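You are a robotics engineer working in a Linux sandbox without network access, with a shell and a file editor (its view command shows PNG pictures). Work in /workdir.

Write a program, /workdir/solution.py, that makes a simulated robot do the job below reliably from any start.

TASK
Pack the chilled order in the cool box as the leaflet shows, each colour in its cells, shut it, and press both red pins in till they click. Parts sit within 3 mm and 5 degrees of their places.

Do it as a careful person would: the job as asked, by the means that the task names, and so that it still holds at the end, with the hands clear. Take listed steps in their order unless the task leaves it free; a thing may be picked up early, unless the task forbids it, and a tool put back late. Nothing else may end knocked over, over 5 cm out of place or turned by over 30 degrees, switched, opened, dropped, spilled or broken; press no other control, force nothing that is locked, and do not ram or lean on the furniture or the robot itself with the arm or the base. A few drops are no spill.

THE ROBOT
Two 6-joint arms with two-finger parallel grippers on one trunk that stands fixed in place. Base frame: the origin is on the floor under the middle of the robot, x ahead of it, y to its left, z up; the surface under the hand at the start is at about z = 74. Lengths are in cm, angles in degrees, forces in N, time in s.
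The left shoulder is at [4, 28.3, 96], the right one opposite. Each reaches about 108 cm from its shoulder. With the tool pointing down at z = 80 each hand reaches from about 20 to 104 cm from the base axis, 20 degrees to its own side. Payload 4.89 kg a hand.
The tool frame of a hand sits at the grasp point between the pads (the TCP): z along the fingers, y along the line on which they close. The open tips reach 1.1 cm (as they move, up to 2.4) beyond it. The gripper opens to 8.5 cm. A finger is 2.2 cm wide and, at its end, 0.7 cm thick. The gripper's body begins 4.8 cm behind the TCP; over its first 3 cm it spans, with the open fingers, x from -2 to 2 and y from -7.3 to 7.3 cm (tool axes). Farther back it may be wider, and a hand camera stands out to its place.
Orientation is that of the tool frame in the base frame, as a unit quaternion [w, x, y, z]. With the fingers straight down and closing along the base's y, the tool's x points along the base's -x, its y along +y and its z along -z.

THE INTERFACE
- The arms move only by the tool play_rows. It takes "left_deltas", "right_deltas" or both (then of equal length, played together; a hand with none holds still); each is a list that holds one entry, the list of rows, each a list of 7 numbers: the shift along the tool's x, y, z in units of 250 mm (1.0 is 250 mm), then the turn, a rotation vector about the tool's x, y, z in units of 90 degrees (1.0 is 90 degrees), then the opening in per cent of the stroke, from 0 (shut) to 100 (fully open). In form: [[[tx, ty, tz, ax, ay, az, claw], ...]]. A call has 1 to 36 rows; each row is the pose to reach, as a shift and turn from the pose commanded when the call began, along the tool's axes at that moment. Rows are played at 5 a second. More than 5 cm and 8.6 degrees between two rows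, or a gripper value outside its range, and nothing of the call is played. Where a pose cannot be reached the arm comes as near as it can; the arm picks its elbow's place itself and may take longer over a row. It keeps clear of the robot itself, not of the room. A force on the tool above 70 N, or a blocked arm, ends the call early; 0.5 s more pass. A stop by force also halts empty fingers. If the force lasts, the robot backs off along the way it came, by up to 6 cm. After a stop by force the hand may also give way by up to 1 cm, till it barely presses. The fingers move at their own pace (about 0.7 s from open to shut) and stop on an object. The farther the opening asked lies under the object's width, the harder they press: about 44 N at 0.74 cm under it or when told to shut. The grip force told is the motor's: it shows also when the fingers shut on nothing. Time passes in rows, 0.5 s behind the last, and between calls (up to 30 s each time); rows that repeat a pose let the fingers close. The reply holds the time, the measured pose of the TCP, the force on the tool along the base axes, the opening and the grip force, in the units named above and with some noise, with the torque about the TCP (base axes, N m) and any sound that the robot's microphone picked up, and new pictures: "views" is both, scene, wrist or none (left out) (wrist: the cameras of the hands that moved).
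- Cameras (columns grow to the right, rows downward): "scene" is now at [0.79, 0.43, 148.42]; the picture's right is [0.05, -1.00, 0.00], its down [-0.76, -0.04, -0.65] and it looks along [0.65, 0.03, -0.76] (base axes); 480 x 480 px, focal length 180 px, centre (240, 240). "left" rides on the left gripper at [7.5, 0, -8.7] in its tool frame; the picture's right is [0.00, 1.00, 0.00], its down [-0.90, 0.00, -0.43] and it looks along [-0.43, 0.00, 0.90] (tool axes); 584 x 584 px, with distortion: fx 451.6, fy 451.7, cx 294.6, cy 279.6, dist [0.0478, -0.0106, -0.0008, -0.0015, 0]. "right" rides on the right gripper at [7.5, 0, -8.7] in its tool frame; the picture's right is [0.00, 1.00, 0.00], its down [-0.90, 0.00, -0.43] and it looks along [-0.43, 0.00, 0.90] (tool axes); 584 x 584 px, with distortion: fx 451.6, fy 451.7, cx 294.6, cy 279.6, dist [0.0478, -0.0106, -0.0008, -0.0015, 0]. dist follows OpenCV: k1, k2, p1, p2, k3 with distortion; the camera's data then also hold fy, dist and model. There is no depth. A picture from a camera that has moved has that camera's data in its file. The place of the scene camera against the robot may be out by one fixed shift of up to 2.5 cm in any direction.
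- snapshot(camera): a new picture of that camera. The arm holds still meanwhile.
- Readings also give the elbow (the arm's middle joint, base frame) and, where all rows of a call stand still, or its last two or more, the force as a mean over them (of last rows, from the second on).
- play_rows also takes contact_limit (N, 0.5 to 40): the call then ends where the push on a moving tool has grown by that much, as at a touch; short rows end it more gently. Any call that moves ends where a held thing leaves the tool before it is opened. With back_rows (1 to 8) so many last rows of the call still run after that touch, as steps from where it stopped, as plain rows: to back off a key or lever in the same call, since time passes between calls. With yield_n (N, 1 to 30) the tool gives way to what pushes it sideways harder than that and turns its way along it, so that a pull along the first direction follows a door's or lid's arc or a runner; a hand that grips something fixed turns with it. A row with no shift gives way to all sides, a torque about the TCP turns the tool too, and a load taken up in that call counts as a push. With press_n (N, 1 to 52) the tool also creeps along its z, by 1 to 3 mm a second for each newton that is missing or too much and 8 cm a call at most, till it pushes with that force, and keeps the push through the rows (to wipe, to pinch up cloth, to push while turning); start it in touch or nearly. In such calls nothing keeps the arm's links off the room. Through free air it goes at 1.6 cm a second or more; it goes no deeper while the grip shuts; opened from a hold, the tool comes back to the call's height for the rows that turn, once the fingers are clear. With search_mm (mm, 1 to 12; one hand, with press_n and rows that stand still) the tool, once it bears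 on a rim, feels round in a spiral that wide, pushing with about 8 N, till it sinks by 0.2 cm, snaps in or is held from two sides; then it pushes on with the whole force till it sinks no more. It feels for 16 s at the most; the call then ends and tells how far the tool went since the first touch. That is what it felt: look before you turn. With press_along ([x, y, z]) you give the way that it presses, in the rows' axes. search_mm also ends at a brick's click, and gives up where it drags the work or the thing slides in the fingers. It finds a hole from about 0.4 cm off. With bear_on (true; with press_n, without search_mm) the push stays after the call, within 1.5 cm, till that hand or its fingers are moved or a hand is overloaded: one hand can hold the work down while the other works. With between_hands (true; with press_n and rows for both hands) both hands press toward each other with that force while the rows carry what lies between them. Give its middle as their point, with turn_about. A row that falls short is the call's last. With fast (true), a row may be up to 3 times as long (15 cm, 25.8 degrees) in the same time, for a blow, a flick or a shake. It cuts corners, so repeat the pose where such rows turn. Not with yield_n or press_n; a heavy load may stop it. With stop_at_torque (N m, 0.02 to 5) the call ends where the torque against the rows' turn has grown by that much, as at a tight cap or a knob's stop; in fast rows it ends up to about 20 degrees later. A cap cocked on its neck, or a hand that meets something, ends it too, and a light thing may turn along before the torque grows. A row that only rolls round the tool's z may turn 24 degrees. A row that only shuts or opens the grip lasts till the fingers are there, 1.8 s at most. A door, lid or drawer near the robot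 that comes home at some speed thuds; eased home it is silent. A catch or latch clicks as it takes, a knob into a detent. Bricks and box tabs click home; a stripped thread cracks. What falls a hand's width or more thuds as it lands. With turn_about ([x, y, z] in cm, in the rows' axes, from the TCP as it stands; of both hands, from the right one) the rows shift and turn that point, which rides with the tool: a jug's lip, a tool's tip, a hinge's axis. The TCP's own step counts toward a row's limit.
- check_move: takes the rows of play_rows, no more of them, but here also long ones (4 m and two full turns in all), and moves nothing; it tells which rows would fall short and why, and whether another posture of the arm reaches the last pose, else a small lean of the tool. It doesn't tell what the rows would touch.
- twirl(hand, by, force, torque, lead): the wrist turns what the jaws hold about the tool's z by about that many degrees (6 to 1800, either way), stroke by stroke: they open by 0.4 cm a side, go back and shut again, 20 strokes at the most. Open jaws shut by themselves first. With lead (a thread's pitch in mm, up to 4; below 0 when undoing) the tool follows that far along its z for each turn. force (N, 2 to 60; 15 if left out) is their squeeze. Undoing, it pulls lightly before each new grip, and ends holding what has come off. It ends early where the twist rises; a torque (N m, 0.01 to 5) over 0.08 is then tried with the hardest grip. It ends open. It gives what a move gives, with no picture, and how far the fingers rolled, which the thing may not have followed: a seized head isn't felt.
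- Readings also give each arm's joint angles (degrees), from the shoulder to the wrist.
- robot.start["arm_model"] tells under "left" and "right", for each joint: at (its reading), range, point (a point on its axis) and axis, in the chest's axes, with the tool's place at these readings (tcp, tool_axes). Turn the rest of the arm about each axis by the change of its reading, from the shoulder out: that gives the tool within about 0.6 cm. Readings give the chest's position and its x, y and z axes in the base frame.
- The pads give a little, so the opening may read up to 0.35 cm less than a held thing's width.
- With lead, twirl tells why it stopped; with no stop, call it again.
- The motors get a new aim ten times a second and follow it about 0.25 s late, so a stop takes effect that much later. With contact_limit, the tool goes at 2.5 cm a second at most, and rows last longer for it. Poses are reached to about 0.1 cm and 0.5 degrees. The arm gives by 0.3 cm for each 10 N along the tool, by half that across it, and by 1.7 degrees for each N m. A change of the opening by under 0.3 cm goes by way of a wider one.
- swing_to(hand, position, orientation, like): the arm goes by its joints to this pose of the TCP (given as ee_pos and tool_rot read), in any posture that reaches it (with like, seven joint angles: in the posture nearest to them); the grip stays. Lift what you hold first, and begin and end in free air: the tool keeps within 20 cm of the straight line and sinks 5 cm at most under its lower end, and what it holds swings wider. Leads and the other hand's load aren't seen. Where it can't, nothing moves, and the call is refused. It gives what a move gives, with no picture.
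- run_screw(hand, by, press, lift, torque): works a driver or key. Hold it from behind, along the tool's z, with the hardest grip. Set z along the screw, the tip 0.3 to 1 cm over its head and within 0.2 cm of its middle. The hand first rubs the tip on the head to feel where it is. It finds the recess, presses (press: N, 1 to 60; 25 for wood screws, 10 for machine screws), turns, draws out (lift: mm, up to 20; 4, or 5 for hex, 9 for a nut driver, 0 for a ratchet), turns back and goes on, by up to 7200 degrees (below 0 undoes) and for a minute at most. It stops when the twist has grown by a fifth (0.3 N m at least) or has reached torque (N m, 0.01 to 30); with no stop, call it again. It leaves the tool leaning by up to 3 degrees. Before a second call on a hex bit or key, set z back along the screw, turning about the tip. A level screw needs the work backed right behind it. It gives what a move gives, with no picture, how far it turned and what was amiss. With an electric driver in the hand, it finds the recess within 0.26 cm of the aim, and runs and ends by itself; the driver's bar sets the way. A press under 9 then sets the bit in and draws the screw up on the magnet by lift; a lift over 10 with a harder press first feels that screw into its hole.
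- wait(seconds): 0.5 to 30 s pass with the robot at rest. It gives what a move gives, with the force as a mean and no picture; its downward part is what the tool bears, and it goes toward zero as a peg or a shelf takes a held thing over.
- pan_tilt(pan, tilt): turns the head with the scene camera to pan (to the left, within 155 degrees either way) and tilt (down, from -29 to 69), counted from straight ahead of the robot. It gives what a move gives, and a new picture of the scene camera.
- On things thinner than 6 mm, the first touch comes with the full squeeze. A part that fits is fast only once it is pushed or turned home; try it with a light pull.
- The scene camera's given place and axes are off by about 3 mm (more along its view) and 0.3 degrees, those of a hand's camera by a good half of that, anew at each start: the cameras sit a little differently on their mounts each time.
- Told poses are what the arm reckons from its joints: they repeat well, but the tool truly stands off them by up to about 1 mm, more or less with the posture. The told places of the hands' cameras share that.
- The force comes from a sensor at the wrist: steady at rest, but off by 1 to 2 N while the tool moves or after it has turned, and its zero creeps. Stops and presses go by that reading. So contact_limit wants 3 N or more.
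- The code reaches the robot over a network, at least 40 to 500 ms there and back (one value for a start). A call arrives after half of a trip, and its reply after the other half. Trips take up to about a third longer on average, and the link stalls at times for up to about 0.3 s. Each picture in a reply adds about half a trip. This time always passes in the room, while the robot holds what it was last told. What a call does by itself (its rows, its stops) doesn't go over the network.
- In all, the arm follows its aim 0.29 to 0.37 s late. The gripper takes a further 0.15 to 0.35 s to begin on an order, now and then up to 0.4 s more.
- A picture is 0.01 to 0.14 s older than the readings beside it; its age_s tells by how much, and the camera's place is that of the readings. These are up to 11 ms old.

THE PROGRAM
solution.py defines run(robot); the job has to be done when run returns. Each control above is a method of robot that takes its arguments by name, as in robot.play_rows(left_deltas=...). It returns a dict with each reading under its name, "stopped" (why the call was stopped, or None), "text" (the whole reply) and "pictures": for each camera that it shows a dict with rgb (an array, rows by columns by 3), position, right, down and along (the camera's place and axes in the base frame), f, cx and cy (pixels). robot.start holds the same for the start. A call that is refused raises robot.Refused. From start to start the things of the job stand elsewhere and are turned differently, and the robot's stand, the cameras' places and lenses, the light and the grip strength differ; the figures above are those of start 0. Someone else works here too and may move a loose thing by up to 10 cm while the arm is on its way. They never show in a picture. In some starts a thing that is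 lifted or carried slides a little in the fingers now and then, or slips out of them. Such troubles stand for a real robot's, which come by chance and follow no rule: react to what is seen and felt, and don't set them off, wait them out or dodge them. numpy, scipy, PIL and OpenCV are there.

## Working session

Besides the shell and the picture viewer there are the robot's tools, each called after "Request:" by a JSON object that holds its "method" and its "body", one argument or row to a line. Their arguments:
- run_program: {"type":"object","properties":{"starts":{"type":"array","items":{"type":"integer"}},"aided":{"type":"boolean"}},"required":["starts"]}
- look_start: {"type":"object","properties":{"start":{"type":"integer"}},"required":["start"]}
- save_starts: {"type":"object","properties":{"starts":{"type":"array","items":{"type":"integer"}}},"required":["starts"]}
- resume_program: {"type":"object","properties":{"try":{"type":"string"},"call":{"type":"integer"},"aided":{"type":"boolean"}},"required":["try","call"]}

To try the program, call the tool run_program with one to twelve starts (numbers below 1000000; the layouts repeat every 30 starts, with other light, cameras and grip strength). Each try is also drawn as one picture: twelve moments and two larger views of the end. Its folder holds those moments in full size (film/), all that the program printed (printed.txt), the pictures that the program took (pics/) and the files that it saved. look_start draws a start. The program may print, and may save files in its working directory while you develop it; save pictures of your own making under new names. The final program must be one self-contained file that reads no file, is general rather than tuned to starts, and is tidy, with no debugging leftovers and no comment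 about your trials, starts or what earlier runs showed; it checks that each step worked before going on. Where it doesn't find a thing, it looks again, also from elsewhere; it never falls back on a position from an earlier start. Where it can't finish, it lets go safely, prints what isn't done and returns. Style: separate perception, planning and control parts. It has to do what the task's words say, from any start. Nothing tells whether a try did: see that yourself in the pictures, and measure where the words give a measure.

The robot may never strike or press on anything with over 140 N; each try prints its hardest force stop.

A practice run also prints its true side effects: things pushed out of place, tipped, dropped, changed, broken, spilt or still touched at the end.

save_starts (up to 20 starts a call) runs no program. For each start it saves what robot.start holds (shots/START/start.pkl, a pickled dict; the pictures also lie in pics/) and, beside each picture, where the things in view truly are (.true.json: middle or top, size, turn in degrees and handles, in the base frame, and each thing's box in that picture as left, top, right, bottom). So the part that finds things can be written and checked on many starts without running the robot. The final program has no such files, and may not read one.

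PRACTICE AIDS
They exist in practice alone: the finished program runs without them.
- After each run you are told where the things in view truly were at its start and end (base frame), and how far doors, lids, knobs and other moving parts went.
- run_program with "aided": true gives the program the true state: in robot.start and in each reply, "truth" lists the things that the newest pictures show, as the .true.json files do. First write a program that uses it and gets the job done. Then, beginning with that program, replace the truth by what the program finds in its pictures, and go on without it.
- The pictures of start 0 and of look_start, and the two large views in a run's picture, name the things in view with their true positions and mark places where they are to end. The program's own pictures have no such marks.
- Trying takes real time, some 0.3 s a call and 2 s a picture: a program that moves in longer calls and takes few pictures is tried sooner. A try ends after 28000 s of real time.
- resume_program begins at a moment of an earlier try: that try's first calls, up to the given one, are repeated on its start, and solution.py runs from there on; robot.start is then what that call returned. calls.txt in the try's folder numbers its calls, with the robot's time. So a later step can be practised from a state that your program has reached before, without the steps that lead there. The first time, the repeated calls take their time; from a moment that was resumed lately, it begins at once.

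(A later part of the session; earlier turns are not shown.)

```bash
cd /workdir && cat src/30_perception.py
```

```text
# ======================================================================================
# Perception: pictures, edge fits, calibration and the search for parts
# ======================================================================================

# Typical log(red / green) and log(blue / green) of each tone under neutral light.
PALETTE = {"white": [(0.0, 0.0)], "mat": [(-0.3, 0.29)], "wood": [(0.2, -0.33)], "brown": [(0.3, -0.44)],
           "ice": [(-1.1, 0.5), (-0.58, 0.33)], "yellow": [(0.09, -0.72), (0.2, -1.1)],
           "orange": [(0.56, -1.25), (0.87, -1.2), (0.55, -0.8)], "red": [(1.45, -0.1), (1.1, -0.15)],
           "green": [(-0.95, -0.8), (-0.28, -1.1), (-0.33, -0.55)], "purple": [(0.95, 0.9), (1.05, 0.4), (0.6, 0.1)]}
TONES = [*PALETTE, "dark", "hole", "ground", "unseen"]
DARKNESS, SIGHT_RANGE = 50.0, 62.0
RESTING_SLACK, PROPPED_SLACK = (0.5, 0.5, 0.08, 0.3, 0.3, 10.0), (0.5, 0.5, 0.5, 10.0, 10.0, 10.0)
HALF_TURNS = [np.eye(4), turn("x", 180), turn("y", 180)]
SEARCH_ORDER = [LID, BROWN, YELLOW, ICE, CARROT, KALE, BEET, LOGGER, PIN]
LOOKS_LIKE = {"wood": ("wood", "brown"), "brown": ("wood", "brown"), "ice": ("ice", "mat"), "hole": ()}


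def tone_numbers(*tones):
    return [TONES.index(other) for tone in tones for other in LOOKS_LIKE.get(tone, (tone,))]


def is_tone(labels, *tones):
    return np.isin(np.arange(len(TONES)), tone_numbers(*tones))[labels]


def chroma(colours):
    logs = np.log(colours + 4.0)
    return logs[..., ::2] - logs[..., 1:2]


def told_pose(picture, tool=None):
    """The camera's pose. A hand's camera is placed by the tool's pose, so that it agrees with the fingers."""
    pose = shift(*picture["position"]) if tool is None else tool @ CAMERA_MOUNT
    axes = np.array([picture["right"], picture["down"], picture["along"]])
    pose[:3, :3] = Rotation.from_matrix(axes.T).as_matrix()
    return pose


class Camera:
    """What is learnt about one camera: its true seat against the told one, and its colour cast."""

    def __init__(self):
        self.correction = np.eye(4)
        self.cast = np.array([-0.09, 0.02])


class View:
    """One picture, freed of distortion. A hand's picture comes with its tool pose and finger opening."""

    def __init__(self, picture, camera, tool=None, opening=STROKE):
        self.camera, self.tool, self.opening = camera, tool, opening
        self.told = told_pose(picture, tool)
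        self.focal = np.array([picture["f"], picture.get("fy", picture["f"])])
        self.centre = np.array([picture["cx"], picture["cy"]])
        lens = np.array([[self.focal[0], 0, self.centre[0]], [0, self.focal[1], self.centre[1]], [0, 0, 1]])
        rgb = np.asarray(picture["rgb"], np.float32)
        self.size = rgb.shape[1::-1]
        maps = cv2.initUndistortRectifyMap(lens, np.array(picture.get("dist", np.zeros(5))), None, lens, self.size,
                                           cv2.CV_32FC1)
        self.image = cv2.remap(cv2.GaussianBlur(rgb, (0, 0), 0.8), *maps, cv2.INTER_LINEAR, borderValue=(-1e6,) * 3)
        self.clear = (self.image[..., 0] >= 0).astype(np.uint8)
        self.image = np.maximum(self.image, 0.0)
        if tool is not None:
            self.blank_hand()
        self.clear = cv2.erode(self.clear, np.ones((5, 5)), borderValue=0)

    @property
    def pose(self):
        return self.told @ self.camera.correction

    @property
    def eye(self):
        return self.pose[:3, 3]

    @cached_property
    def labels(self):
        """The number of each pixel's tone."""
        tint = chroma(self.image) - self.camera.cast.astype(np.float32)
        labels, nearest = np.zeros(self.clear.shape, np.uint8), np.full(self.clear.shape, np.inf, np.float32)
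        for number, samples in enumerate(PALETTE.values()):
            for red, blue in samples:
                apart = (tint[..., 0] - red) ** 2 + (tint[..., 1] - blue) ** 2
                labels[apart < nearest] = number
                nearest = np.minimum(nearest, apart)
        labels[(np.linalg.norm(tint, axis=-1) < 0.3) & (self.image[..., 1] < DARKNESS)] = TONES.index("dark")
        labels[self.clear == 0] = TONES.index("unseen")
        return labels

    def project(self, points, pose=None):
        """The pixels at which points (... x 3) are seen, from the camera's pose or from another one."""
        pose = self.pose if pose is None else pose
        local = (points - pose[:3, 3]) @ pose[:3, :3]
        return local[..., :2] / np.maximum(local[..., 2:], 0.05) * self.focal + self.centre

    def spot(self, pixel, heights):
        """The points at the given heights that are seen at a pixel."""
        sight = self.pose[:3, :3] @ (*((pixel - self.centre) / self.focal), 1.0)
        return self.eye + np.multiply.outer((heights - self.eye[2]) / sight[2], sight)

    def lookup(self, plane, pixels):
        """The values of a picture plane at the pixels; those outside count as on its border."""
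        column, row = np.moveaxis(np.clip(np.rint(pixels), 0, np.subtract(self.size, 1)).astype(int), -1, 0)
        return plane[row, column]

    def outline(self, *clouds, margin=0):
        """Which pixels show the convex hull of one of the clouds of points."""
        plane = np.zeros(self.size[::-1], np.uint8)
        for points in clouds:
            ahead = points[(points - self.eye) @ self.pose[:3, 2] > 0.5]
            if len(ahead) > 2:
                cv2.fillConvexPoly(plane, cv2.convexHull(np.rint(self.project(ahead)).astype(np.int32)), 1)
        return cv2.dilate(plane, np.ones((2 * margin + 1,) * 2)) > 0

    def blank_hand(self):
        half, tip = self.opening / 2, fingertip(self.opening)
        for s in (-1, 1):
            pad = product(both(1.15), (s * (half - 0.05), s * (half + 0.8)), (tip + 0.05, tip - 4.0))
            back = product(both(0.8), (s * half, s * (half + 1.4)), (tip - 0.8, tip - 4.0))
            links = [(x, s * y, z) for x in both(2.0) for y, z in (
                (half, tip - 4.2), (half + 0.8, tip - 3.6), (half + 3.6, tip - 4.3), (0.4, -6.2), (7.5, -8.0))]
            self.clear[self.outline(*[apply(self.tool, list(points)) for points in (pad, back, links)])] = 0


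def visible_edges(view, body, screens):
    """Points on those outlines and creases of the body that the view shows, with their directions and lengths."""
    rows = body.shape.edge_samples
    sight = unit(apply(inverse(body.pose), [view.eye]) - rows[:, :3])
    first, second = (np.sum(rows[:, k:k + 3] * sight, axis=1) > 0 for k in (6, 9))
    crease = np.sum(rows[:, 6:9] * rows[:, 9:12], axis=1) < 0.6
    rows = rows[(first != second) | (first & crease)]
    rows = rows[view.lookup(view.clear, view.project(apply(body.pose, rows[:, :3]))) > 0]
    for screen in (body, *screens):
        rows = rows[~screen.hides(apply(body.pose, rows[:, :3]), view.eye)]
    return rows[:, :3], rows[:, 3:6], rows[:, 12]


def match_edges(view, body, screens, reach):
    """Pairs points on the body's edges with edges in the picture up to reach pixels away.

    Returns the points (in the body's frame), the pixels found, their normals and weights, and the weight of
    all points that should have shown an edge."""
    points, directions, lengths = visible_edges(view, body, screens)
    if len(points) < 3:
        return np.zeros((0, 3)), np.zeros((0, 2)), np.zeros((0, 2)), np.zeros(0), 0.0
    pixels = view.project(apply(body.pose, points))
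    run = view.project(apply(body.pose, points + lengths[:, None] * directions)) - pixels
    weights = np.minimum(np.linalg.norm(run, axis=1) / 5, 1.0)
    along = unit(run)
    normals = along[:, ::-1] * (-1, 1)
    step, local = 0.5, min(reach, 3.5)
    offsets = np.arange(-np.ceil(reach + 3), np.ceil(reach + 3) + step / 2, step)
    lines = pixels[:, None] + offsets[:, None] * normals[:, None]
    profile = sum(cv2.remap(view.image, (lines + k * along[:, None]).astype(np.float32), None, cv2.INTER_LINEAR)
                  for k in (-1.5, 0.0, 1.5)) / 3
    strength = np.linalg.norm(np.gradient(profile, step, axis=1) / np.sqrt(profile + 20.0), axis=-1)
    strength *= view.lookup(view.clear, lines)
    expected = np.zeros(len(points))
    if reach > local:
        grid = np.arange(-np.ceil(reach), reach + 1)
        shifts = np.array([d for d in product(grid, grid) if np.hypot(*d) <= reach])
        slots = np.rint((normals @ shifts.T - offsets[0]) / step).astype(int)
        votes = weights @ np.take_along_axis(np.tanh(strength / 1.5), slots, axis=1)
        expected = normals @ shifts[np.argmax(votes * (1 - 0.1 * np.sum(shifts ** 2, axis=1) / reach ** 2))]
    before, middle, after = strength[:, :-2], strength[:, 1:-1], strength[:, 2:]
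    apart = (offsets[1:-1] - expected[:, None]) / local
    peaks = (middle >= before) & (middle > after) & (before * after > 0) & (middle > 0.3) & (np.abs(apart) <= 1)
    best = np.arange(len(points)), np.argmax(peaks * np.sqrt(middle) * np.exp(-apart ** 2), axis=1)
    bend = np.maximum(2 * middle[best] - before[best] - after[best], 1e-6)
    found = pixels + (offsets[1:-1][best[1]] + step * (after[best] - before[best]) / (2 * bend))[:, None] * normals
    good = peaks[best]
    return points[good], found[good], normals[good], weights[good], weights.sum()


def fit_edges(views, body, slack, screens=(), reach=0.6, pivot=None, camera_slack=np.zeros(6)):
    """Moves the body until its edges lie on those in the views, which may be up to reach cm off.

    slack tells how far it may shift (cm) and turn (degrees) along the axes of the pivot, and camera_slack
    the same for the views' camera, whose correction is then changed too.
    Returns the new pose and the share of its edges that the views confirm."""
    pivot = shift(*body.middle) if pivot is None else pivot
    scale = np.r_[slack, camera_slack] * np.tile(np.repeat([1.0, np.pi / 180], 3), 2)
    free = np.eye(12)[scale > 0] * scale
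    first_correction = views[0].camera.correction

    def unpack(x):
        steps = x @ free
        return pivot @ twist(steps[:6]) @ inverse(pivot) @ body.pose, twist(steps[6:])

    def misfit(x, matches):
        pose, change = unpack(x)
        return np.concatenate([np.sum((view.project(apply(pose, points), seat @ change) - found) * normals, axis=1)
                               for view, seat, (points, found, normals, _, _) in zip(views, seats, matches)])

    seats = [view.pose for view in views]
    screens = [[screen for screen in screens if screen.may_hide(body, view.eye)] for view in views]
    x = np.zeros(len(free))
    for narrowing in (1.0, 0.4, 0.0, 0.0):
        placed = Body(body.shape, unpack(x)[0])
        matches = [match_edges(view, placed, in_front,
                               max(2.5, narrowing * reach * view.focal[0] / np.linalg.norm(placed.middle - view.eye)))
                   for view, in_front in zip(views, screens)]
        weights = np.concatenate([match[3] for match in matches])
        first = misfit(x, matches)
        slopes = np.stack([(misfit(x + 1e-3 * e, matches) - first) / 1e-3 for e in np.eye(len(x))], axis=1)
        step = np.zeros(len(x))
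        for tolerance in (30.0, 4.0, 2.0, 1.0, 0.7, 0.7)[0 if narrowing else 2:]:
            trust = 0.3 * weights / (1 + ((first + slopes @ step) / tolerance) ** 2)
            step = -np.linalg.solve((slopes.T * trust) @ slopes + np.eye(len(x)), (slopes.T * trust) @ first + x)
        x += step
        if np.any(camera_slack):
            views[0].camera.correction = first_correction @ unpack(x)[1]
    confirmed = weights[np.abs(misfit(x, matches)) < 1.2].sum()
    return unpack(x)[0], confirmed / max(sum(match[4] for match in matches), 1.0)


def agreement(views, labels, shape, poses, tone):
    """How the shape, at each of the poses, agrees with the views' labels.

    Returns a score, the area that shows in the main tone and the area where bare ground shows instead;
    each view counts up to 1."""
    places, normals, tones = shape.patches
    worth = np.full((len(TONES), len(TONES)), -0.15)
    worth[:, TONES.index("ground")] = -1.0
    worth[:, TONES.index("unseen")] = 0.0
    for own in np.unique(tones):
        worth[TONES.index(own), tone_numbers(own)] = 1.0
    expected = np.array([TONES.index(own) for own in tones])
    points, normals = apply(poses, places - 0.1 * normals), normals @ np.swapaxes(poses[:, :3, :3], 1, 2)
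    totals = np.zeros((3, len(poses)))
    for view, plane in zip(views, labels):
        facing = np.maximum(np.einsum("hpk,hk->hp", normals, unit(view.eye - points[:, 0])), 0.0)
        value = worth[expected, view.lookup(plane, view.project(points))]
        totals += np.sum(facing * [value, (value == 1.0) & (tones == tone), value == -1.0], axis=-1) / (len(places) / 4)
    return totals


@dataclass(frozen=True)
class Sighting:
    """A supposed pose of a part, with the share of its edges that show and a score, which is 0 if it is not there."""
    pose: np.ndarray = None
    confirmed: float = 0.0
    score: float = 0.0


class Search:
    """Looks for parts in a set of views. What the known bodies account for is left out of them."""

    def __init__(self, scene, views, known):
        self.scene, self.views, self.known = scene, views, []
        self.labels = [view.labels.copy() for view in views]
        self.chance = np.random.default_rng(0)
        for body in known:
            self.account_for(body)
        for view, labels in zip(views, self.labels):
            table, board = (view.outline(scene.spread(xs, ys, z)) for xs, ys, z in (
                (TABLE_X, TABLE_Y, TABLE_Z), (BOARD_X, BOARD_Y, BOARD_Z)))
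            ground = (board | ~table) & (labels == TONES.index("mat")) | ~board & (labels == TONES.index("wood"))
            labels[ground] = TONES.index("ground")

    def account_for(self, body):
        self.known.append(body)
        for tone in {piece.tone for piece in body.shape.pieces}:
            clouds = [apply(body.pose, piece.corners) for piece in body.shape.pieces if piece.tone == tone]
            for view, labels in zip(self.views, self.labels):
                cover = view.outline(*clouds, margin=2)
                labels[cover] = np.where(is_tone(labels[cover], tone, "dark"), TONES.index("unseen"), labels[cover])

    def showing(self, point):
        """The views that show a point from near enough to tell tones apart, with their labels."""
        pairs = [(view, labels) for view, labels in zip(self.views, self.labels)
                 if np.all(np.abs(view.project(point) / view.size - 0.5) < 0.55)
                 and np.linalg.norm(point - view.eye) < SIGHT_RANGE]
        return [view for view, _ in pairs], [labels for _, labels in pairs]

    def evidence(self, part):
        return agreement(*self.showing(part.middle), part.shape, part.pose[None], part.kind.tone)[:, 0]

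    def judge(self, kind, rivals, slack):
        """Refines supposed poses by the edges and returns the best sighting among them."""
        sightings = [Sighting()]
        for part in (Part(kind, pose) for pose in rivals):
            views, labels = self.showing(part.middle)
            if views:
                pose, confirmed = fit_edges(views, part, slack, self.known)
                score, shown, bare = agreement(views, labels, kind.shape, pose[None], kind.tone)[:, 0]
                if self.scene.on_table(part.middle) and shown > 0.2 and bare < 0.7 * shown and confirmed > 0.45:
                    sightings.append(Sighting(pose, confirmed, max(score, 0.01) * confirmed))
        return max(sightings, key=lambda sighting: sighting.score)

    def blobs(self, kind):
        """Yields views and pixels where the kind's tone shows on the table unaccounted for, thickest first."""
        tried = [np.uint8(~view.outline(self.scene.spread(TABLE_X, TABLE_Y, 78.0))) for view in self.views]
        for _ in range(12):
            best = 0.12 * np.median(kind.shape.high - kind.shape.low), None, None, 0
            for number, (view, labels, done) in enumerate(zip(self.views, self.labels, tried)):
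                mask = cv2.morphologyEx((labels == TONES.index(kind.tone)).astype(np.uint8), cv2.MORPH_CLOSE, np.ones((3, 3)))
                _, depth, _, pixel = cv2.minMaxLoc(cv2.distanceTransform(mask, cv2.DIST_L2, 3) * (done == 0))
                thickness = depth * (view.eye[2] - 78.0) / view.focal[0]
                if thickness > best[0]:
                    best = thickness, number, pixel, depth
            _, number, pixel, depth = best
            if number is None:
                return
            cv2.circle(tried[number], pixel, int(2 * depth), 1, -1)
            yield self.views[number], np.array(pixel, float)

    def resting_guesses(self, kind, view, pixel):
        """Poses on the table or the board in which the part would cover the pixel, in groups of like ones."""
        places, _, tones = kind.shape.patches
        anchors = 0.7 * places[tones == kind.tone][:14] + 0.3 * kind.shape.middle
        for rest, surface in product(kind.rests, (TABLE_Z, BOARD_Z)):
            level = kind.resting(rest, 0.0, 0.0, 0.0, surface)
            for headings in [[0.0]] if kind.is_round and abs(rest[2, 2]) == 1 else np.arange(0, 360, 15).reshape(-1, 3):
                poses = np.repeat(turn("z", np.array(headings)) @ level, len(anchors), axis=0)
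                offsets = apply(poses[::len(anchors)], anchors).reshape(-1, 3)
                poses[:, :3, 3] += view.spot(pixel, offsets[:, 2]) - offsets
                poses = poses[self.scene.may_bear(apply(poses, [kind.shape.middle])[:, 0], surface)]
                if len(poses):
                    yield poses

    def propped_guesses(self, kind, view, pixel, count=12000):
        """Poses of any tilt and height in which the part would cover the pixel, in groups."""
        spots = view.spot(pixel, np.arange(TABLE_Z, 90.0, 0.2))
        odds = 8.0 ** sum(other.lookup(is_tone(labels, kind.tone), other.project(spots))
                          for other, labels in zip(*self.showing(spots[20])))
        places, _, tones = kind.shape.patches
        poses = twist(np.pad(Rotation.random(count, self.chance).as_rotvec(), ((0, 0), (3, 0))))
        anchors = self.chance.choice(places[tones == kind.tone], (count, 1))
        poses[:, :3, 3] = self.chance.choice(spots, count, p=odds / odds.sum()) - apply(poses, anchors)[:, 0]
        return np.array_split(poses, 20)

    def climb(self, kind, poses, views, labels, slack):
        """The pose near the given ones that agrees best with the views, and its score."""
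        stride = np.where(np.greater(slack, 0.4), np.repeat([kind.shape.radius / 7, np.radians(10)], 3), 0.0)
        for spread in np.linspace(1.0, 0.0, np.count_nonzero(stride) ** 2 // 3 + 1):
            scores = agreement(views, labels, kind.shape, poses, kind.tone)[0]
            best = poses[np.argmax(scores)]
            steps = self.chance.normal(size=(60, 6)) * stride * spread * np.arange(60).clip(0, 1)[:, None]
            poses = about(Part(kind, best).middle, twist(steps)) @ best
        return best, scores.max()

    def peaks(self, kind, groups, point, slack):
        """The rival poses that come out best from groups of guesses about a point."""
        views, labels = self.showing(point)
        groups = sorted(groups, key=lambda poses: -agreement(views, labels, kind.shape, poses, kind.tone)[0].max())
        peaks = sorted((self.climb(kind, poses, views, labels, slack) for poses in groups[:6]), key=lambda peak: -peak[1])
        return [pose for pose, height in peaks if height > max(0.1, 0.75 * peaks[0][1])]

    def identify(self, kind, view, pixel):
        """The sighting that best explains a blob. A part is taken to rest on the level unless it clearly does not."""
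        point = view.spot(pixel, 78.0)
        rivals = self.peaks(kind, self.resting_guesses(kind, view, pixel), point, RESTING_SLACK)
        resting = self.judge(kind, rivals, RESTING_SLACK)
        if resting.confirmed > 0.85 or len(self.showing(point)[0]) < 2:
            return resting
        rivals = rivals[:2] + self.peaks(kind, self.propped_guesses(kind, view, pixel), point, PROPPED_SLACK)[:3]
        flips = about(kind.shape.middle, np.array(HALF_TURNS))
        propped = self.judge(kind, [pose @ flip for pose in rivals for flip in flips], PROPPED_SLACK)
        return propped if propped.confirmed > max(0.65, resting.confirmed + 0.08) else resting

    def sightings(self, kind, hints):
        """Yields what is seen at the hinted poses, if beyond doubt, and then at each blob of the kind's tone."""
        for pose in hints:
            sighting = self.judge(kind, [pose], RESTING_SLACK)
            if sighting.confirmed > 0.75:
                yield sighting
        for view, pixel in self.blobs(kind):
            yield self.identify(kind, view, pixel)

    def find(self, kind, count, hints=()):
        """Up to so many more parts of the kind; hints are poses worth trying first."""
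        found = []
        for sighting in self.sightings(kind, hints):
            if sighting.score > 0:
                found.append(Part(kind, sighting.pose))
                self.account_for(found[-1])
                if len(found) == count:
                    break
        return found


def locate_station(view):
    """The station's rough pose, from the colours of board, table, box and leaflet, and the share that fits."""
    level = Scene(np.eye(4))
    ground = level.spread(TABLE_X, TABLE_Y, TABLE_Z, 40)
    ground[:, 2] = [level.surface(point) for point in ground]
    marks = {"wood": ground[ground[:, 2] == TABLE_Z], "mat": ground[ground[:, 2] == BOARD_Z],
             "white": np.vstack([places[normals[:, 2] > 0.3].repeat(3, axis=0)
                                 for places, normals, _ in (BOX.patches, LEAFLET_STAND.patches)])}
    pose, share = shift(75.0), 0.0
    for span, step in ((30.0, 2.0), (3.0, 0.5)):
        offsets = np.arange(-span, span + step / 2, step)
        poses = np.array([pose @ shift(x, y) for x, y in product(offsets, offsets)])
        fitting = sum(view.lookup(is_tone(view.labels, tone), view.project(apply(poses, points))).sum(axis=1)
                      for tone, points in marks.items())
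        pose, share = poses[np.argmax(fitting)], fitting.max() / sum(map(len, marks.values()))
    return pose, share


def locate_box(view, station):
    """The station's pose from one close view of the box, given a rough one, and the share of edges that fit."""
    pose, confirmed = max((fit_edges([view], Body(BOX, station @ shift(x, y)), (2.0, 2.0, 0.5, 0.0, 0.0, 1.0), reach=2.0)
                           for x, y in product((-2.0, 0.0, 2.0), repeat=2)), key=lambda result: result[1])
    return moved(pose, -pose[2, 3] * UP), confirmed


def calibrate(views, station):
    """Sets the correction and colour cast of a hand's camera from its views of the empty box.

    Returns the station's pose as that hand finds it, and the share of the box's edges that fit."""
    camera, results = views[0].camera, []
    for depth in (0.0, 0.3, -0.3):
        camera.correction, pose = shift(z=depth), station
        for reach in (1.2, 0.5):
            pose, confirmed = fit_edges(views, Body(BOX, pose), (1.0, 1.0, 0.03, 0.0, 0.0, 0.5), reach=reach,
                                        camera_slack=(0.15, 0.15, 0.2, 0.25, 0.25, 0.25))
        results.append((confirmed, pose, camera.correction))
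    confirmed, pose, camera.correction = max(results, key=lambda result: result[0])
    rim = apply(pose, list(product(both(7.6), np.linspace(-10, 10, 20), [RIM_Z])))
    colours = [view.lookup(view.image, pixels)[view.lookup(view.clear, pixels) > 0]
               for view in views for pixels in [view.project(rim)]]
    if confirmed > 0.7:
        camera.cast = np.median(chroma(np.vstack(colours)), axis=0)
    return pose, confirmed


def update_station(scene, views):
    """Follows the box, with all that is packed in it, if the views show that its board has been pushed."""
    box = Body(BOX, scene.station)
    views = [view for view in views if view.lookup(view.clear, view.project(box.middle))]
    if views:
        pose, confirmed = fit_edges(views, box, (0.5, 0.5, 0.0, 0.0, 0.0, 1.0), scene.parts, 1.0)
        if confirmed > 0.75 and box.displacement(pose) > 0.2:
            for part in scene.parts:
                part.pose = pose @ inverse(box.pose) @ part.pose if part.packed else part.pose
            scene.station = pose


def update_parts(scene, views):
    """Checks the loose parts against new views, forgets those that are gone and looks for all that are missing."""
    if not views:
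        return
    search = Search(scene, views, scene.bodies(ON_TABLE) + [part for part in scene.parts if part.packed])
    doubtful = []
    for part in [part for part in scene.parts if not part.packed]:
        _, shown, bare = search.evidence(part)
        if bare > 0.15 + 0.4 * shown:
            doubtful.append((part, bare > 0.2 + shown))
            scene.parts.remove(part)
        else:
            search.account_for(part)
    for kind in SEARCH_ORDER:
        missing = scene.missing(kind)
        hints = [part.pose for part, _ in doubtful if part.kind is kind]
        hints += [scene.station @ pose for pose in SOCKETS.get(kind, ())]
        found = search.find(kind, missing, hints) if missing else []
        scene.parts += found
        unrefuted = [part for part, refuted in doubtful if part.kind is kind and not refuted
                     and all(np.linalg.norm(other.middle - part.middle) > 2.0 for other in found)]
        scene.parts += unrefuted[:missing - len(found)]


def measure_part(scene, part, views):
    """The part's pose from close views, or None if they do not show it about where it is thought to be."""
    slack = (0.3, 0.3, 0.15, 5.0, 5.0, 5.0) if part.is_askew else (0.3, 0.3, 0.08, 0.5, 0.5, 5.0)
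    pose, confirmed = fit_edges(views, part, slack, scene.screens(part))
    _, shown, bare = Search(scene, views, scene.screens(part)).evidence(Part(part.kind, pose))
    return pose if confirmed > 0.45 and bare < 0.1 + 0.4 * shown else None


def is_seated(scene, part, views):
    """Whether the views show a part sitting in its place."""
    pose, confirmed = fit_edges(views, part, (0.3, 0.3, 0.3, 3.0, 3.0, 3.0), scene.screens(part), 0.5)
    found = Part(part.kind, pose)
    return confirmed > 0.55 and np.linalg.norm(found.middle - part.middle) < 0.45 and found.tilt < 5.0


def note_seated(scene, views):
    """Counts those parts as packed that are due and that the views show in an empty place."""
    kind = scene.next_kind()
    for part in scene.loose(kind):
        for number, pose in scene.open_places(kind).items():
            seated = Part(kind, pose)
            if np.linalg.norm(seated.middle - part.middle) < 1.0 and is_seated(scene.without([part]), seated, views):
                part.pose, part.place = pose, number


def measure_load(view, kind, grip, in_hand, turned):
    """The pose of a held part in the tool frame, or None if the view does not show it in the fingers.

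    It may have slid down, and also sideways if the hand has turned it over by so many degrees."""
    pads = view.tool @ shift(z=fingertip(grip.width) - grip.depth)
    across = unit(np.cross(view.tool[:3, 1], UP))
    pads[:3, :3] = np.transpose([across, np.cross(UP, across), UP])
    slack = (0.08 + 0.3 * np.sin(np.radians(min(turned, 90.0))), 0.03, 0.3, 2.0 if kind is PIN else 0.3, 2.0 + turned / 30, 0.3)
    if kind in STRIPS:      # seen edge-on, a strip does not show how it lies within its own plane
        slack = (0.02, 0.03, 0.3, 0.3, 0.2, 0.3)
    slides = np.array([0.0, 0.4, 0.8, 1.2])
    fits = [fit_edges([view], Body(kind.shape, moved(view.tool @ in_hand, -slide * UP)), slack, reach=0.4, pivot=pads)
            for slide in slides]
    pose, confirmed = fits[np.argmax([confirmed for _, confirmed in fits] - slides / 10)]
    return inverse(view.tool) @ pose if confirmed > 0.4 else None


def measure_offered(views, part):
    """The pose of a part that one hand holds out to the other, from the views of both."""
    pose, confirmed = fit_edges(views, part, (0.4, 0.4, 0.4, 4.0, 4.0, 4.0), reach=1.0)
    return pose if confirmed > 0.5 else part.pose


def measure_landmark(scene, view, landmark, held):
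    """By how much the landmark stands off its supposed pose for the hand that has this view, as a motion."""
    screens = [body for body in scene.screens() if body.shape is not landmark.shape] + [held]
    pose, confirmed = fit_edges([view], landmark, (0.12, 0.12, 0.04, 0.0, 0.0, 0.25), screens, 0.3)
    return pose @ inverse(landmark.pose) if confirmed > 0.6 else np.eye(4)
```

```bash
cd /workdir && sed -n 1,330p src/40_planning.py
```

```text
# ======================================================================================
# Planning: clearance, routes, viewpoints, grasps and the moves that bring a part to its place
# ======================================================================================

PARKED = {"left": np.array([-22.0, -18.0, 108.0, 90.0, 90.0, 0.0]), "right": np.array([0.0, -25.0, 112.0, 87.0, 90.0, 0.0])}
WIDE_PLAY, CLOSE_PLAY = 1.3, 0.6        # how much wider than the part the fingers are opened
STANDOFF = 3.0                          # the last stretch down to a part, or to the table, is upright
LAST_BIT = 0.3                          # a part may slide down this far into its place by itself
LEANS = np.arange(-135, 136, 7.5)       # of the hand against a part's axis, about the line on which it closes
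SPINS = np.arange(0, 360, 15)
SWAY = np.sin(np.arange(18) * np.pi / 3)
MOVE_COST = 3.0                         # of one more move, against the costs of awkward holds
TAKER_BACK, GIVER_BACK = 18.0, 9.0      # how far the hands stand back before and after a hand-over
TAKER_OPENING = 3.0


class Trouble(Exception):
    """A step that did not work out."""


@dataclass(frozen=True)
class Load:
    """A part in the fingers, with its pose in the tool frame."""
    kind: Kind
    grip: Grip
    in_hand: np.ndarray

    @property
    def skin(self):
        return apply(self.in_hand, self.kind.shape.skin)


@dataclass(frozen=True)
class Move:
    """A part is taken by one hand and brought to the target.

    That may be one of the leaflet's places, a stopover, or a pose in the air where the other hand takes it over.
    With no target the part is just laid out in the open; with no grip the shut fingers slide it to the target."""
    part: Part
    side: str
    load: Load
    target: np.ndarray | None
    place: int | None = None
    taken_over: Load | None = None
    lengthwise: bool = False    # whether the fingers come and go along their own length instead of from above

    @property
    def grasp(self):
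        return self.part.pose @ inverse(self.load.in_hand)

    @property
    def delivery(self):
        return self.grasp if self.target is None else self.target @ inverse(self.load.in_hand)


def clearance(side, joints, opening, bodies, load=None, other=None):
    """The smallest gap, up to 3 cm, between the arm (with its load) and the bodies, for each posture."""
    gaps = np.full(len(joints), -np.inf)
    possible = ~np.isnan(joints[:, 0])
    if not possible.any():
        return gaps
    tools = arm_frames(side, joints[possible])[3]
    balls = hand_balls(round(opening, 1))
    if load is not None:
        balls = np.vstack([balls, np.pad(load.skin, ((0, 0), (0, 1)))])
    links, link_radii = link_balls(side, joints[possible])
    centres = np.concatenate([apply(tools, balls[:, :3]), links], axis=1)
    radii = np.r_[balls[:, 3], link_radii]

    def gap_to(mine, theirs, their_radii):
        apart = np.linalg.norm(centres[:, mine, None] - theirs[..., None, :, :], axis=-1)
        return (apart - radii[mine, None] - their_radii).min(axis=(1, 2))

    big = np.flatnonzero(radii > 0.9)
    gap = np.minimum(3.0, gap_to(big[big < len(balls)], links[:, 10:], link_radii[10:]))
    if other is not None:
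        gap = np.minimum(gap, gap_to(big, *other))
    flat, flat_radii = centres.reshape(-1, 3), np.tile(radii, len(centres))
    lows, highs = (flat - flat_radii[:, None] - 3.0).T.copy(), (flat + flat_radii[:, None] + 3.0).T.copy()
    for body in bodies:
        low, high = body.bounds
        near = np.flatnonzero(np.all((lows < high[:, None]) & (highs > low[:, None]), axis=0))
        if len(near):
            np.minimum.at(gap, near // len(radii), body.distance(flat[near], flat_radii[near]))
    gaps[possible] = gap
    return gaps


def arm_balls(side, joints, opening=None):
    """The whole arm as balls for the other arm to keep away from, with a wide berth unless the opening is given."""
    centres, radii = link_balls(side, joints)
    hand = np.array([(0, 0, -4, 11), (0, 0, -13, 11)]) if opening is None else hand_balls(round(opening, 1))
    return np.vstack([centres, apply(arm_frames(side, joints)[3], hand[:, :3])]), np.r_[radii, hand[:, 3]]


def opposite(side):
    return "left" if side == "right" else "right"


def sweep(side, start, end):
    """Postures on the straight way in joint space, one row of motion apart."""
    tools = arm_frames(side, np.linspace(start, end, 13))[3]
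    travel = np.linalg.norm(np.diff(tools[:, :3, 3], axis=0), axis=1).max() * 12
    rotation = np.degrees(Rotation.from_matrix(inverse(tools[:-1])[:, :3, :3] @ tools[1:, :3, :3]).magnitude()).max() * 12
    return np.linspace(start, end, int(max(travel / 4.4, rotation / 7.8)) + 2)[1:]


def lifted(side, tool, rises):
    """The pose raised by each amount, and drawn in toward the shoulder as far as the arm's reach demands.

    Those that the arm cannot reach even so are left out."""
    inward = unit((shoulder(side) - tool[:3, 3]) * (1, 1, 0))
    options = np.tile(tool, (len(rises), 9, 1, 1))
    options[..., :3, 3] += np.multiply.outer(rises, UP + np.outer(np.linspace(0, 1, 9), inward))
    reachable = ~np.isnan(arm_joints(side, options)[..., 0])
    return options[np.arange(len(rises)), reachable.argmax(axis=1)][reachable.any(axis=1)]


def standoff(tool, lengthwise=False):
    """The pose from which open fingers close in on a part: as nearly straight above as their slant allows."""
    closing = tool[:3, 1]
    return tool @ shift(z=-2 * STANDOFF) if lengthwise else moved(tool, STANDOFF * unit(UP - closing[2] * closing))


def ledge(scene, side, kind, pose):
    """The offset from a strip's place to a ledge beside it, which is level with the mouth that its ends must enter."""
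    x, y, _ = scene.local([pose[:3, 3]])[0]
    offset = (np.sign(x), 0.0, WALL_Z - FLOOR_Z) if kind is BROWN else (0.0, SIDES[side] * LIP_Y - y, LIP_Z - FLOOR_Z)
    return scene.station[:3, :3] @ offset


def swaying(width, depth):
    """Poses of a strip that sways from side to side as it sinks."""
    return np.array([shift(0.0, width * s, -z) for s, z in zip(SWAY, np.linspace(0.0, depth, len(SWAY)))])


def threading(half_length):
    """Poses of a strip, from one on top of a tight mouth, that wiggle one end in and then the other."""
    corner = half_length, 0.0, 0.0
    dipped = about(corner, turn("y", 4.0))
    first_end = shift(-0.2, 0.0, 0.25) @ swaying(0.12, 0.7) @ dipped
    home = [shift(x, 0.0, -0.45) @ dipped for x in (-0.1, 0.0, 0.1)]
    other_end = shift(0.1, 0.0, -0.45) @ about(corner, turn("z", SWAY) @ turn("y", np.linspace(4.0, 0.0, len(SWAY))))
    return np.array([*first_end, *home, *other_end, shift(0.05, 0.0, -0.6), shift(0.0, 0.0, -0.8)])


def strain(joints):
    """A cost for postures near a stretched elbow, a folded wrist or the end of the hand's roll."""
    return (np.maximum(0.0, 40.0 - joints[..., 2]) / 12 + np.maximum(0.0, np.abs(joints[..., 4] - 90.0) - 45.0) / 15
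            + np.abs(joints[..., 5]) / 400 + np.maximum(0.0, np.abs(joints[..., 5]) - 155.0) / 5)


@lru_cache(maxsize=None)
def grip_frames(kind):
    """The tool's poses in the part's frame for each grip, lean and spin."""
    return np.array([grip.frame @ turn("z", SPINS) @ turn("y", LEANS)[:, None] @ POINTING_DOWN
                     @ shift(z=grip.depth - fingertip(grip.width)) for grip in kind.grips])


def pinching_frames(part):
    """Yields turns of the tool whose pads nearly face two sides of a part, each with the normal of those sides."""
    if part.kind.is_round:
        normals = (part.pose @ turn("z", np.degrees(np.arctan2(*part.pose[2, 1::-1])) + SPINS[:12]))[:, :3, 1]
    else:
        normals = {grip.width: (part.pose @ grip.frame @ turn("z", grip.spins[0]))[:3, 1] for grip in part.kind.grips}.values()
    for normal in normals:
        heading, slope = np.degrees([np.arctan2(-normal[0], normal[1]), np.arctan2(normal[2], np.hypot(*normal[:2]))])
        rolls = [slope] if part.kind.is_round else [slope, *range(-45, 46, 15)]
        for roll, lean in product(rolls, range(-60, 61, 20)):
            if max(abs(roll), abs(roll - slope)) < 46.0:
                yield turn("z", heading) @ turn("x", roll) @ turn("y", lean) @ POINTING_DOWN, normal


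def pinches(part):
    """Yields ways to pinch a part wherever it offers two opposite sides: the tool's pose, the grip and its cost."""
    rows, (places, normals, _) = part.shape.edge_samples, part.shape.patches
    points = apply(part.pose, np.vstack([rows[:, :3], rows[:, :3], places]))
    normals = np.vstack([rows[:, 6:9], rows[:, 9:12], normals]) @ part.pose[:3, :3].T
    for frame, normal in pinching_frames(part):
        (x, y, z), across = (points @ frame[:3, :3]).T, points @ normal
        sides = [s * normals @ normal > 0.97 for s in (-1, 1)]
        for station in np.linspace(x.min() - 0.5, x.max() + 0.5, int(np.ptp(x)) + 3):
            between = np.abs(x - station) < 1.05
            first, second = sorted(z[between & side].min(initial=np.inf) for side in sides)
            if not second < first + 2.0:
                continue
            for depth in (0.6, 1.1) if part.kind.is_round else (0.18, 0.5, 1.0):
                held = between & (z < second + depth)
                width, span = np.ptp(across[held]), np.ptp(y[held])
                if np.ptp(across[held & (sides[0] | sides[1])]) > width - 0.05 and span + CLOSE_PLAY < STROKE:
                    pads = frame @ shift(station, y[held].min() + span / 2, second + depth)
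                    lever = np.linalg.norm((part.middle - pads[:3, 3])[:2])
                    grip = Grip(inverse(part.pose) @ pads, width, depth, skew=max(span - width, 0.0))
                    cost = 0.4 / depth + second - first + grip.skew + lever / 5 + (angle_between(frame[:3, 2], -UP) / 35) ** 2
                    for spin in (0, 180):
                        yield pads @ shift(z=-fingertip(width)) @ turn("z", spin), grip, cost


def slides(scene, part):
    """Level offsets by which a part may slide, each with a cost that is the lower the more room the part gains."""
    skin, length = apply(part.pose, part.shape.skin), part.pose[:3, np.argmax(part.shape.high - part.shape.low)]
    headings = np.degrees(np.arctan2(length[1], length[0])) + np.arange(0, 360, 30)
    offsets = turn("z", headings)[:, None, :3, 0] * np.arange(9.0)[:, None]
    bodies = [body for body in scene.obstacles(part) if body.bounds[1][2] > skin[:, 2].min() + 0.3]
    points = skin + offsets[:, :, None]
    gaps = np.min([body.distance(points.reshape(-1, 3), far=6.0) for body in bodies], axis=0).reshape(points.shape[:3])
    jammed = np.maximum.accumulate(np.maximum(0.0, -gaps.min(axis=2)), axis=1)
    return zip(offsets[:, 4::4].reshape(-1, 3), (2 * jammed - gaps.mean(axis=2))[:, 4::4].ravel())


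def strokes(part, ahead):
    """Poses from which shut fingers, going ahead, push a part or drag it by a level top; and their costs."""
    places, normals, _ = part.shape.patches
    spots, across = apply(part.pose, places), np.cross(UP, ahead)
    centre, ground = spots.mean(axis=0), part.bounds[0][2]
    frames = np.array([turn("z", heading) @ turn("y", lean) @ turn("z", spin) @ POINTING_DOWN
                       for heading in np.degrees(np.arctan2(ahead[1], ahead[0])) + np.arange(0, 360, 45)
                       for lean in (0, 20, 40, 55) for spin in ((0, 90, 180, 270) if lean else (0,))])
    tips = apply(frames, list(product(both(1.1), both(0.7), [fingertip(0.0)])))
    frames[:, :3, 3] = -np.mean(tips, axis=1, where=tips[..., 2:] < tips[..., 2:].min(axis=1, keepdims=True) + 0.01)
    lead = np.max(tips @ ahead, axis=1) + frames[:, :3, 3] @ ahead
    level = (normals @ part.pose[2, :3] > 0.9) & (not part.kind.is_round)
    aims = [(np.tile(spot + 0.1 * UP, (len(frames), 1)), 1.0) for spot in spots[level][:8]]
    for aim in [centre, *(centre + spots[:6]) / 2]:
        aim = np.r_[aim[:2], max(aim[2] - 0.6, ground + 0.25)]
        met = spots[(np.abs((spots - aim) @ across) < 0.7) & (spots[:, 2] > aim[2] + 0.25)]
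        if len(met):
            aims.append((aim - np.outer(np.max((aim - met) @ ahead) + lead + 0.6, ahead), 0.0))
    tools = np.vstack([twist(np.pad(points, ((0, 0), (0, 3)))) @ frames for points, _ in aims])
    costs = np.concatenate([cost + np.abs((points - centre) @ across) / 2 for points, cost in aims])
    return tools, costs + angle_between(tools[:, :3, 2], -UP) / 70


def upright_rise(scene, kind, pose):
    """How far a part must go straight up from the pose before it is free."""
    return kind.entry + 1.5 if scene.at_box(pose) or kind is PIN else STANDOFF


class Holds:
    """The cost of each way (side, grip, lean, spin) in which a hand can hold the part at one pose."""

    def __init__(self, planner, part, place=None):
        self.planner, self.part, self.place = planner, part, place
        kind, scene = part.kind, planner.scene
        self.tools = part.pose @ grip_frames(kind)
        self.cost = np.full((len(SIDES), *self.tools.shape[:3]), np.inf)
        self.checked = set()
        held = part if place is None else Part(kind, moved(part.pose, LAST_BIT * UP))
        bodies = scene.obstacles(part) + [held]
        slant = angle_between(self.tools[..., :3, 2], -UP)
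        sensible = (np.abs(self.tools[..., 2, 1]) < (0.2 if kind.is_round else 0.8)) & (slant < 91.0)
        if place is not None:
            sensible &= slant < kind.lean_limit + 1
        for (s, side), (g, grip) in product(enumerate(SIDES), enumerate(kind.grips)):
            usable = sensible[g] & np.isin(SPINS, grip.spins or SPINS)
            tools = held.pose @ grip_frames(kind)[g][usable]
            gaps = planner.gaps(side, tools, grip.width + CLOSE_PLAY, bodies)
            free = gaps > 0.05
            gaps[free] = np.minimum(gaps[free], planner.gaps(side, tools[free], grip.width, bodies[:-1]))
            cost = (slant[g][usable] / 35) ** 2 + strain(arm_joints(side, tools)) + g / 4
            cost += 4 * np.maximum(0.0, 0.4 - gaps)
            cost += sum(2.0 * (np.abs(tools - tool).max(axis=(1, 2)) < 0.6) for tool in planner.spoilt)
            if not scene.at_box(part.pose):
                cost[free] += planner.gaps(side, tools[free], grip.width + WIDE_PLAY, bodies[:-1]) < 0.1
            self.cost[s, g][usable] = np.where(gaps > 0.05, cost, np.inf)

    def load(self, key, spin):
        kind = self.part.kind
        return Load(kind, kind.grips[key[1]], inverse(grip_frames(kind)[key[1:]][spin]))

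    def best_spin(self, key):
        """The cheapest spin for a side, grip and lean, or None if it proves to have no way out and is struck."""
        spin = np.argmin(self.cost[key])
        if (key, spin) not in self.checked:
            self.checked.add((key, spin))
            side, tool, load = list(SIDES)[key[0]], self.tools[key[1:]][spin], self.load(key, spin)
            if any(self.planner.way_out(side, tool, load.grip.width + CLOSE_PLAY, carried, self.part) is None
                   for carried in (load, None)):
                self.cost[key][spin] = np.inf
                return None
        return spin

    def move_to(self, other):
        """The cheapest move from this pose to the other one, or None if a hold had to be struck."""
        totals = self.cost.min(axis=-1) + other.cost.min(axis=-1)
        key = np.unravel_index(np.argmin(totals), totals.shape)
        spins = self.best_spin(key), other.best_spin(key)
        if None in spins:
            return None
        load = self.load(key, spins[0])
        return Move(self.part, list(SIDES)[key[0]], load, other.tools[key[1:]][spins[1]] @ load.in_hand, other.place)

    def choices(self):
        """Yields the hands and loads that have a way out, the cheapest first."""
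        while np.isfinite(self.cost.min()):
            key = np.unravel_index(np.argmin(self.cost), self.cost.shape)[:3]
            spin = self.best_spin(key)
            if spin is not None:
                self.cost[key][spin] = np.inf
                yield list(SIDES)[key[0]], self.load(key, spin)


def cheapest_chain(sources, stopovers, places):
    """The first move and the cost of the cheapest chain of moves from a source, by stopovers, to a place."""
    nodes = sources + stopovers + places
    while True:
        costs = np.array([node.cost.min(axis=-1).ravel() for node in nodes])
        links = np.array([(row + costs).min(axis=1) for row in costs]) + MOVE_COST
        links[:, :len(sources)] = links[len(nodes) - len(places):] = np.inf
        totals, previous, _ = dijkstra(links, indices=range(len(sources)), min_only=True, return_predecessors=True)
        chain = [len(nodes) - len(places) + np.argmin(totals[-len(places):])]
        if np.isinf(totals[chain[0]]):
            return None, np.inf
        while previous[chain[0]] >= 0:
            chain.insert(0, previous[chain[0]])
        moves = list(takewhile(bool, (nodes[a].move_to(nodes[b]) for a, b in zip(chain, chain[1:]))))
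        if len(moves) == len(chain) - 1:
            return moves[0], totals[chain[-1]]


class Planner:
    """Plans for one arm at a time; the other one is taken to be parked."""

    def __init__(self, scene):
        self.scene = scene
        self.spoilt = []        # tool poses at which things went wrong, and which are better not tried again

    def gaps(self, side, tools, opening, bodies, load=None):
        parked = arm_balls(opposite(side), PARKED[opposite(side)])
        return clearance(side, arm_joints(side, tools), opening, bodies, load, parked)
```

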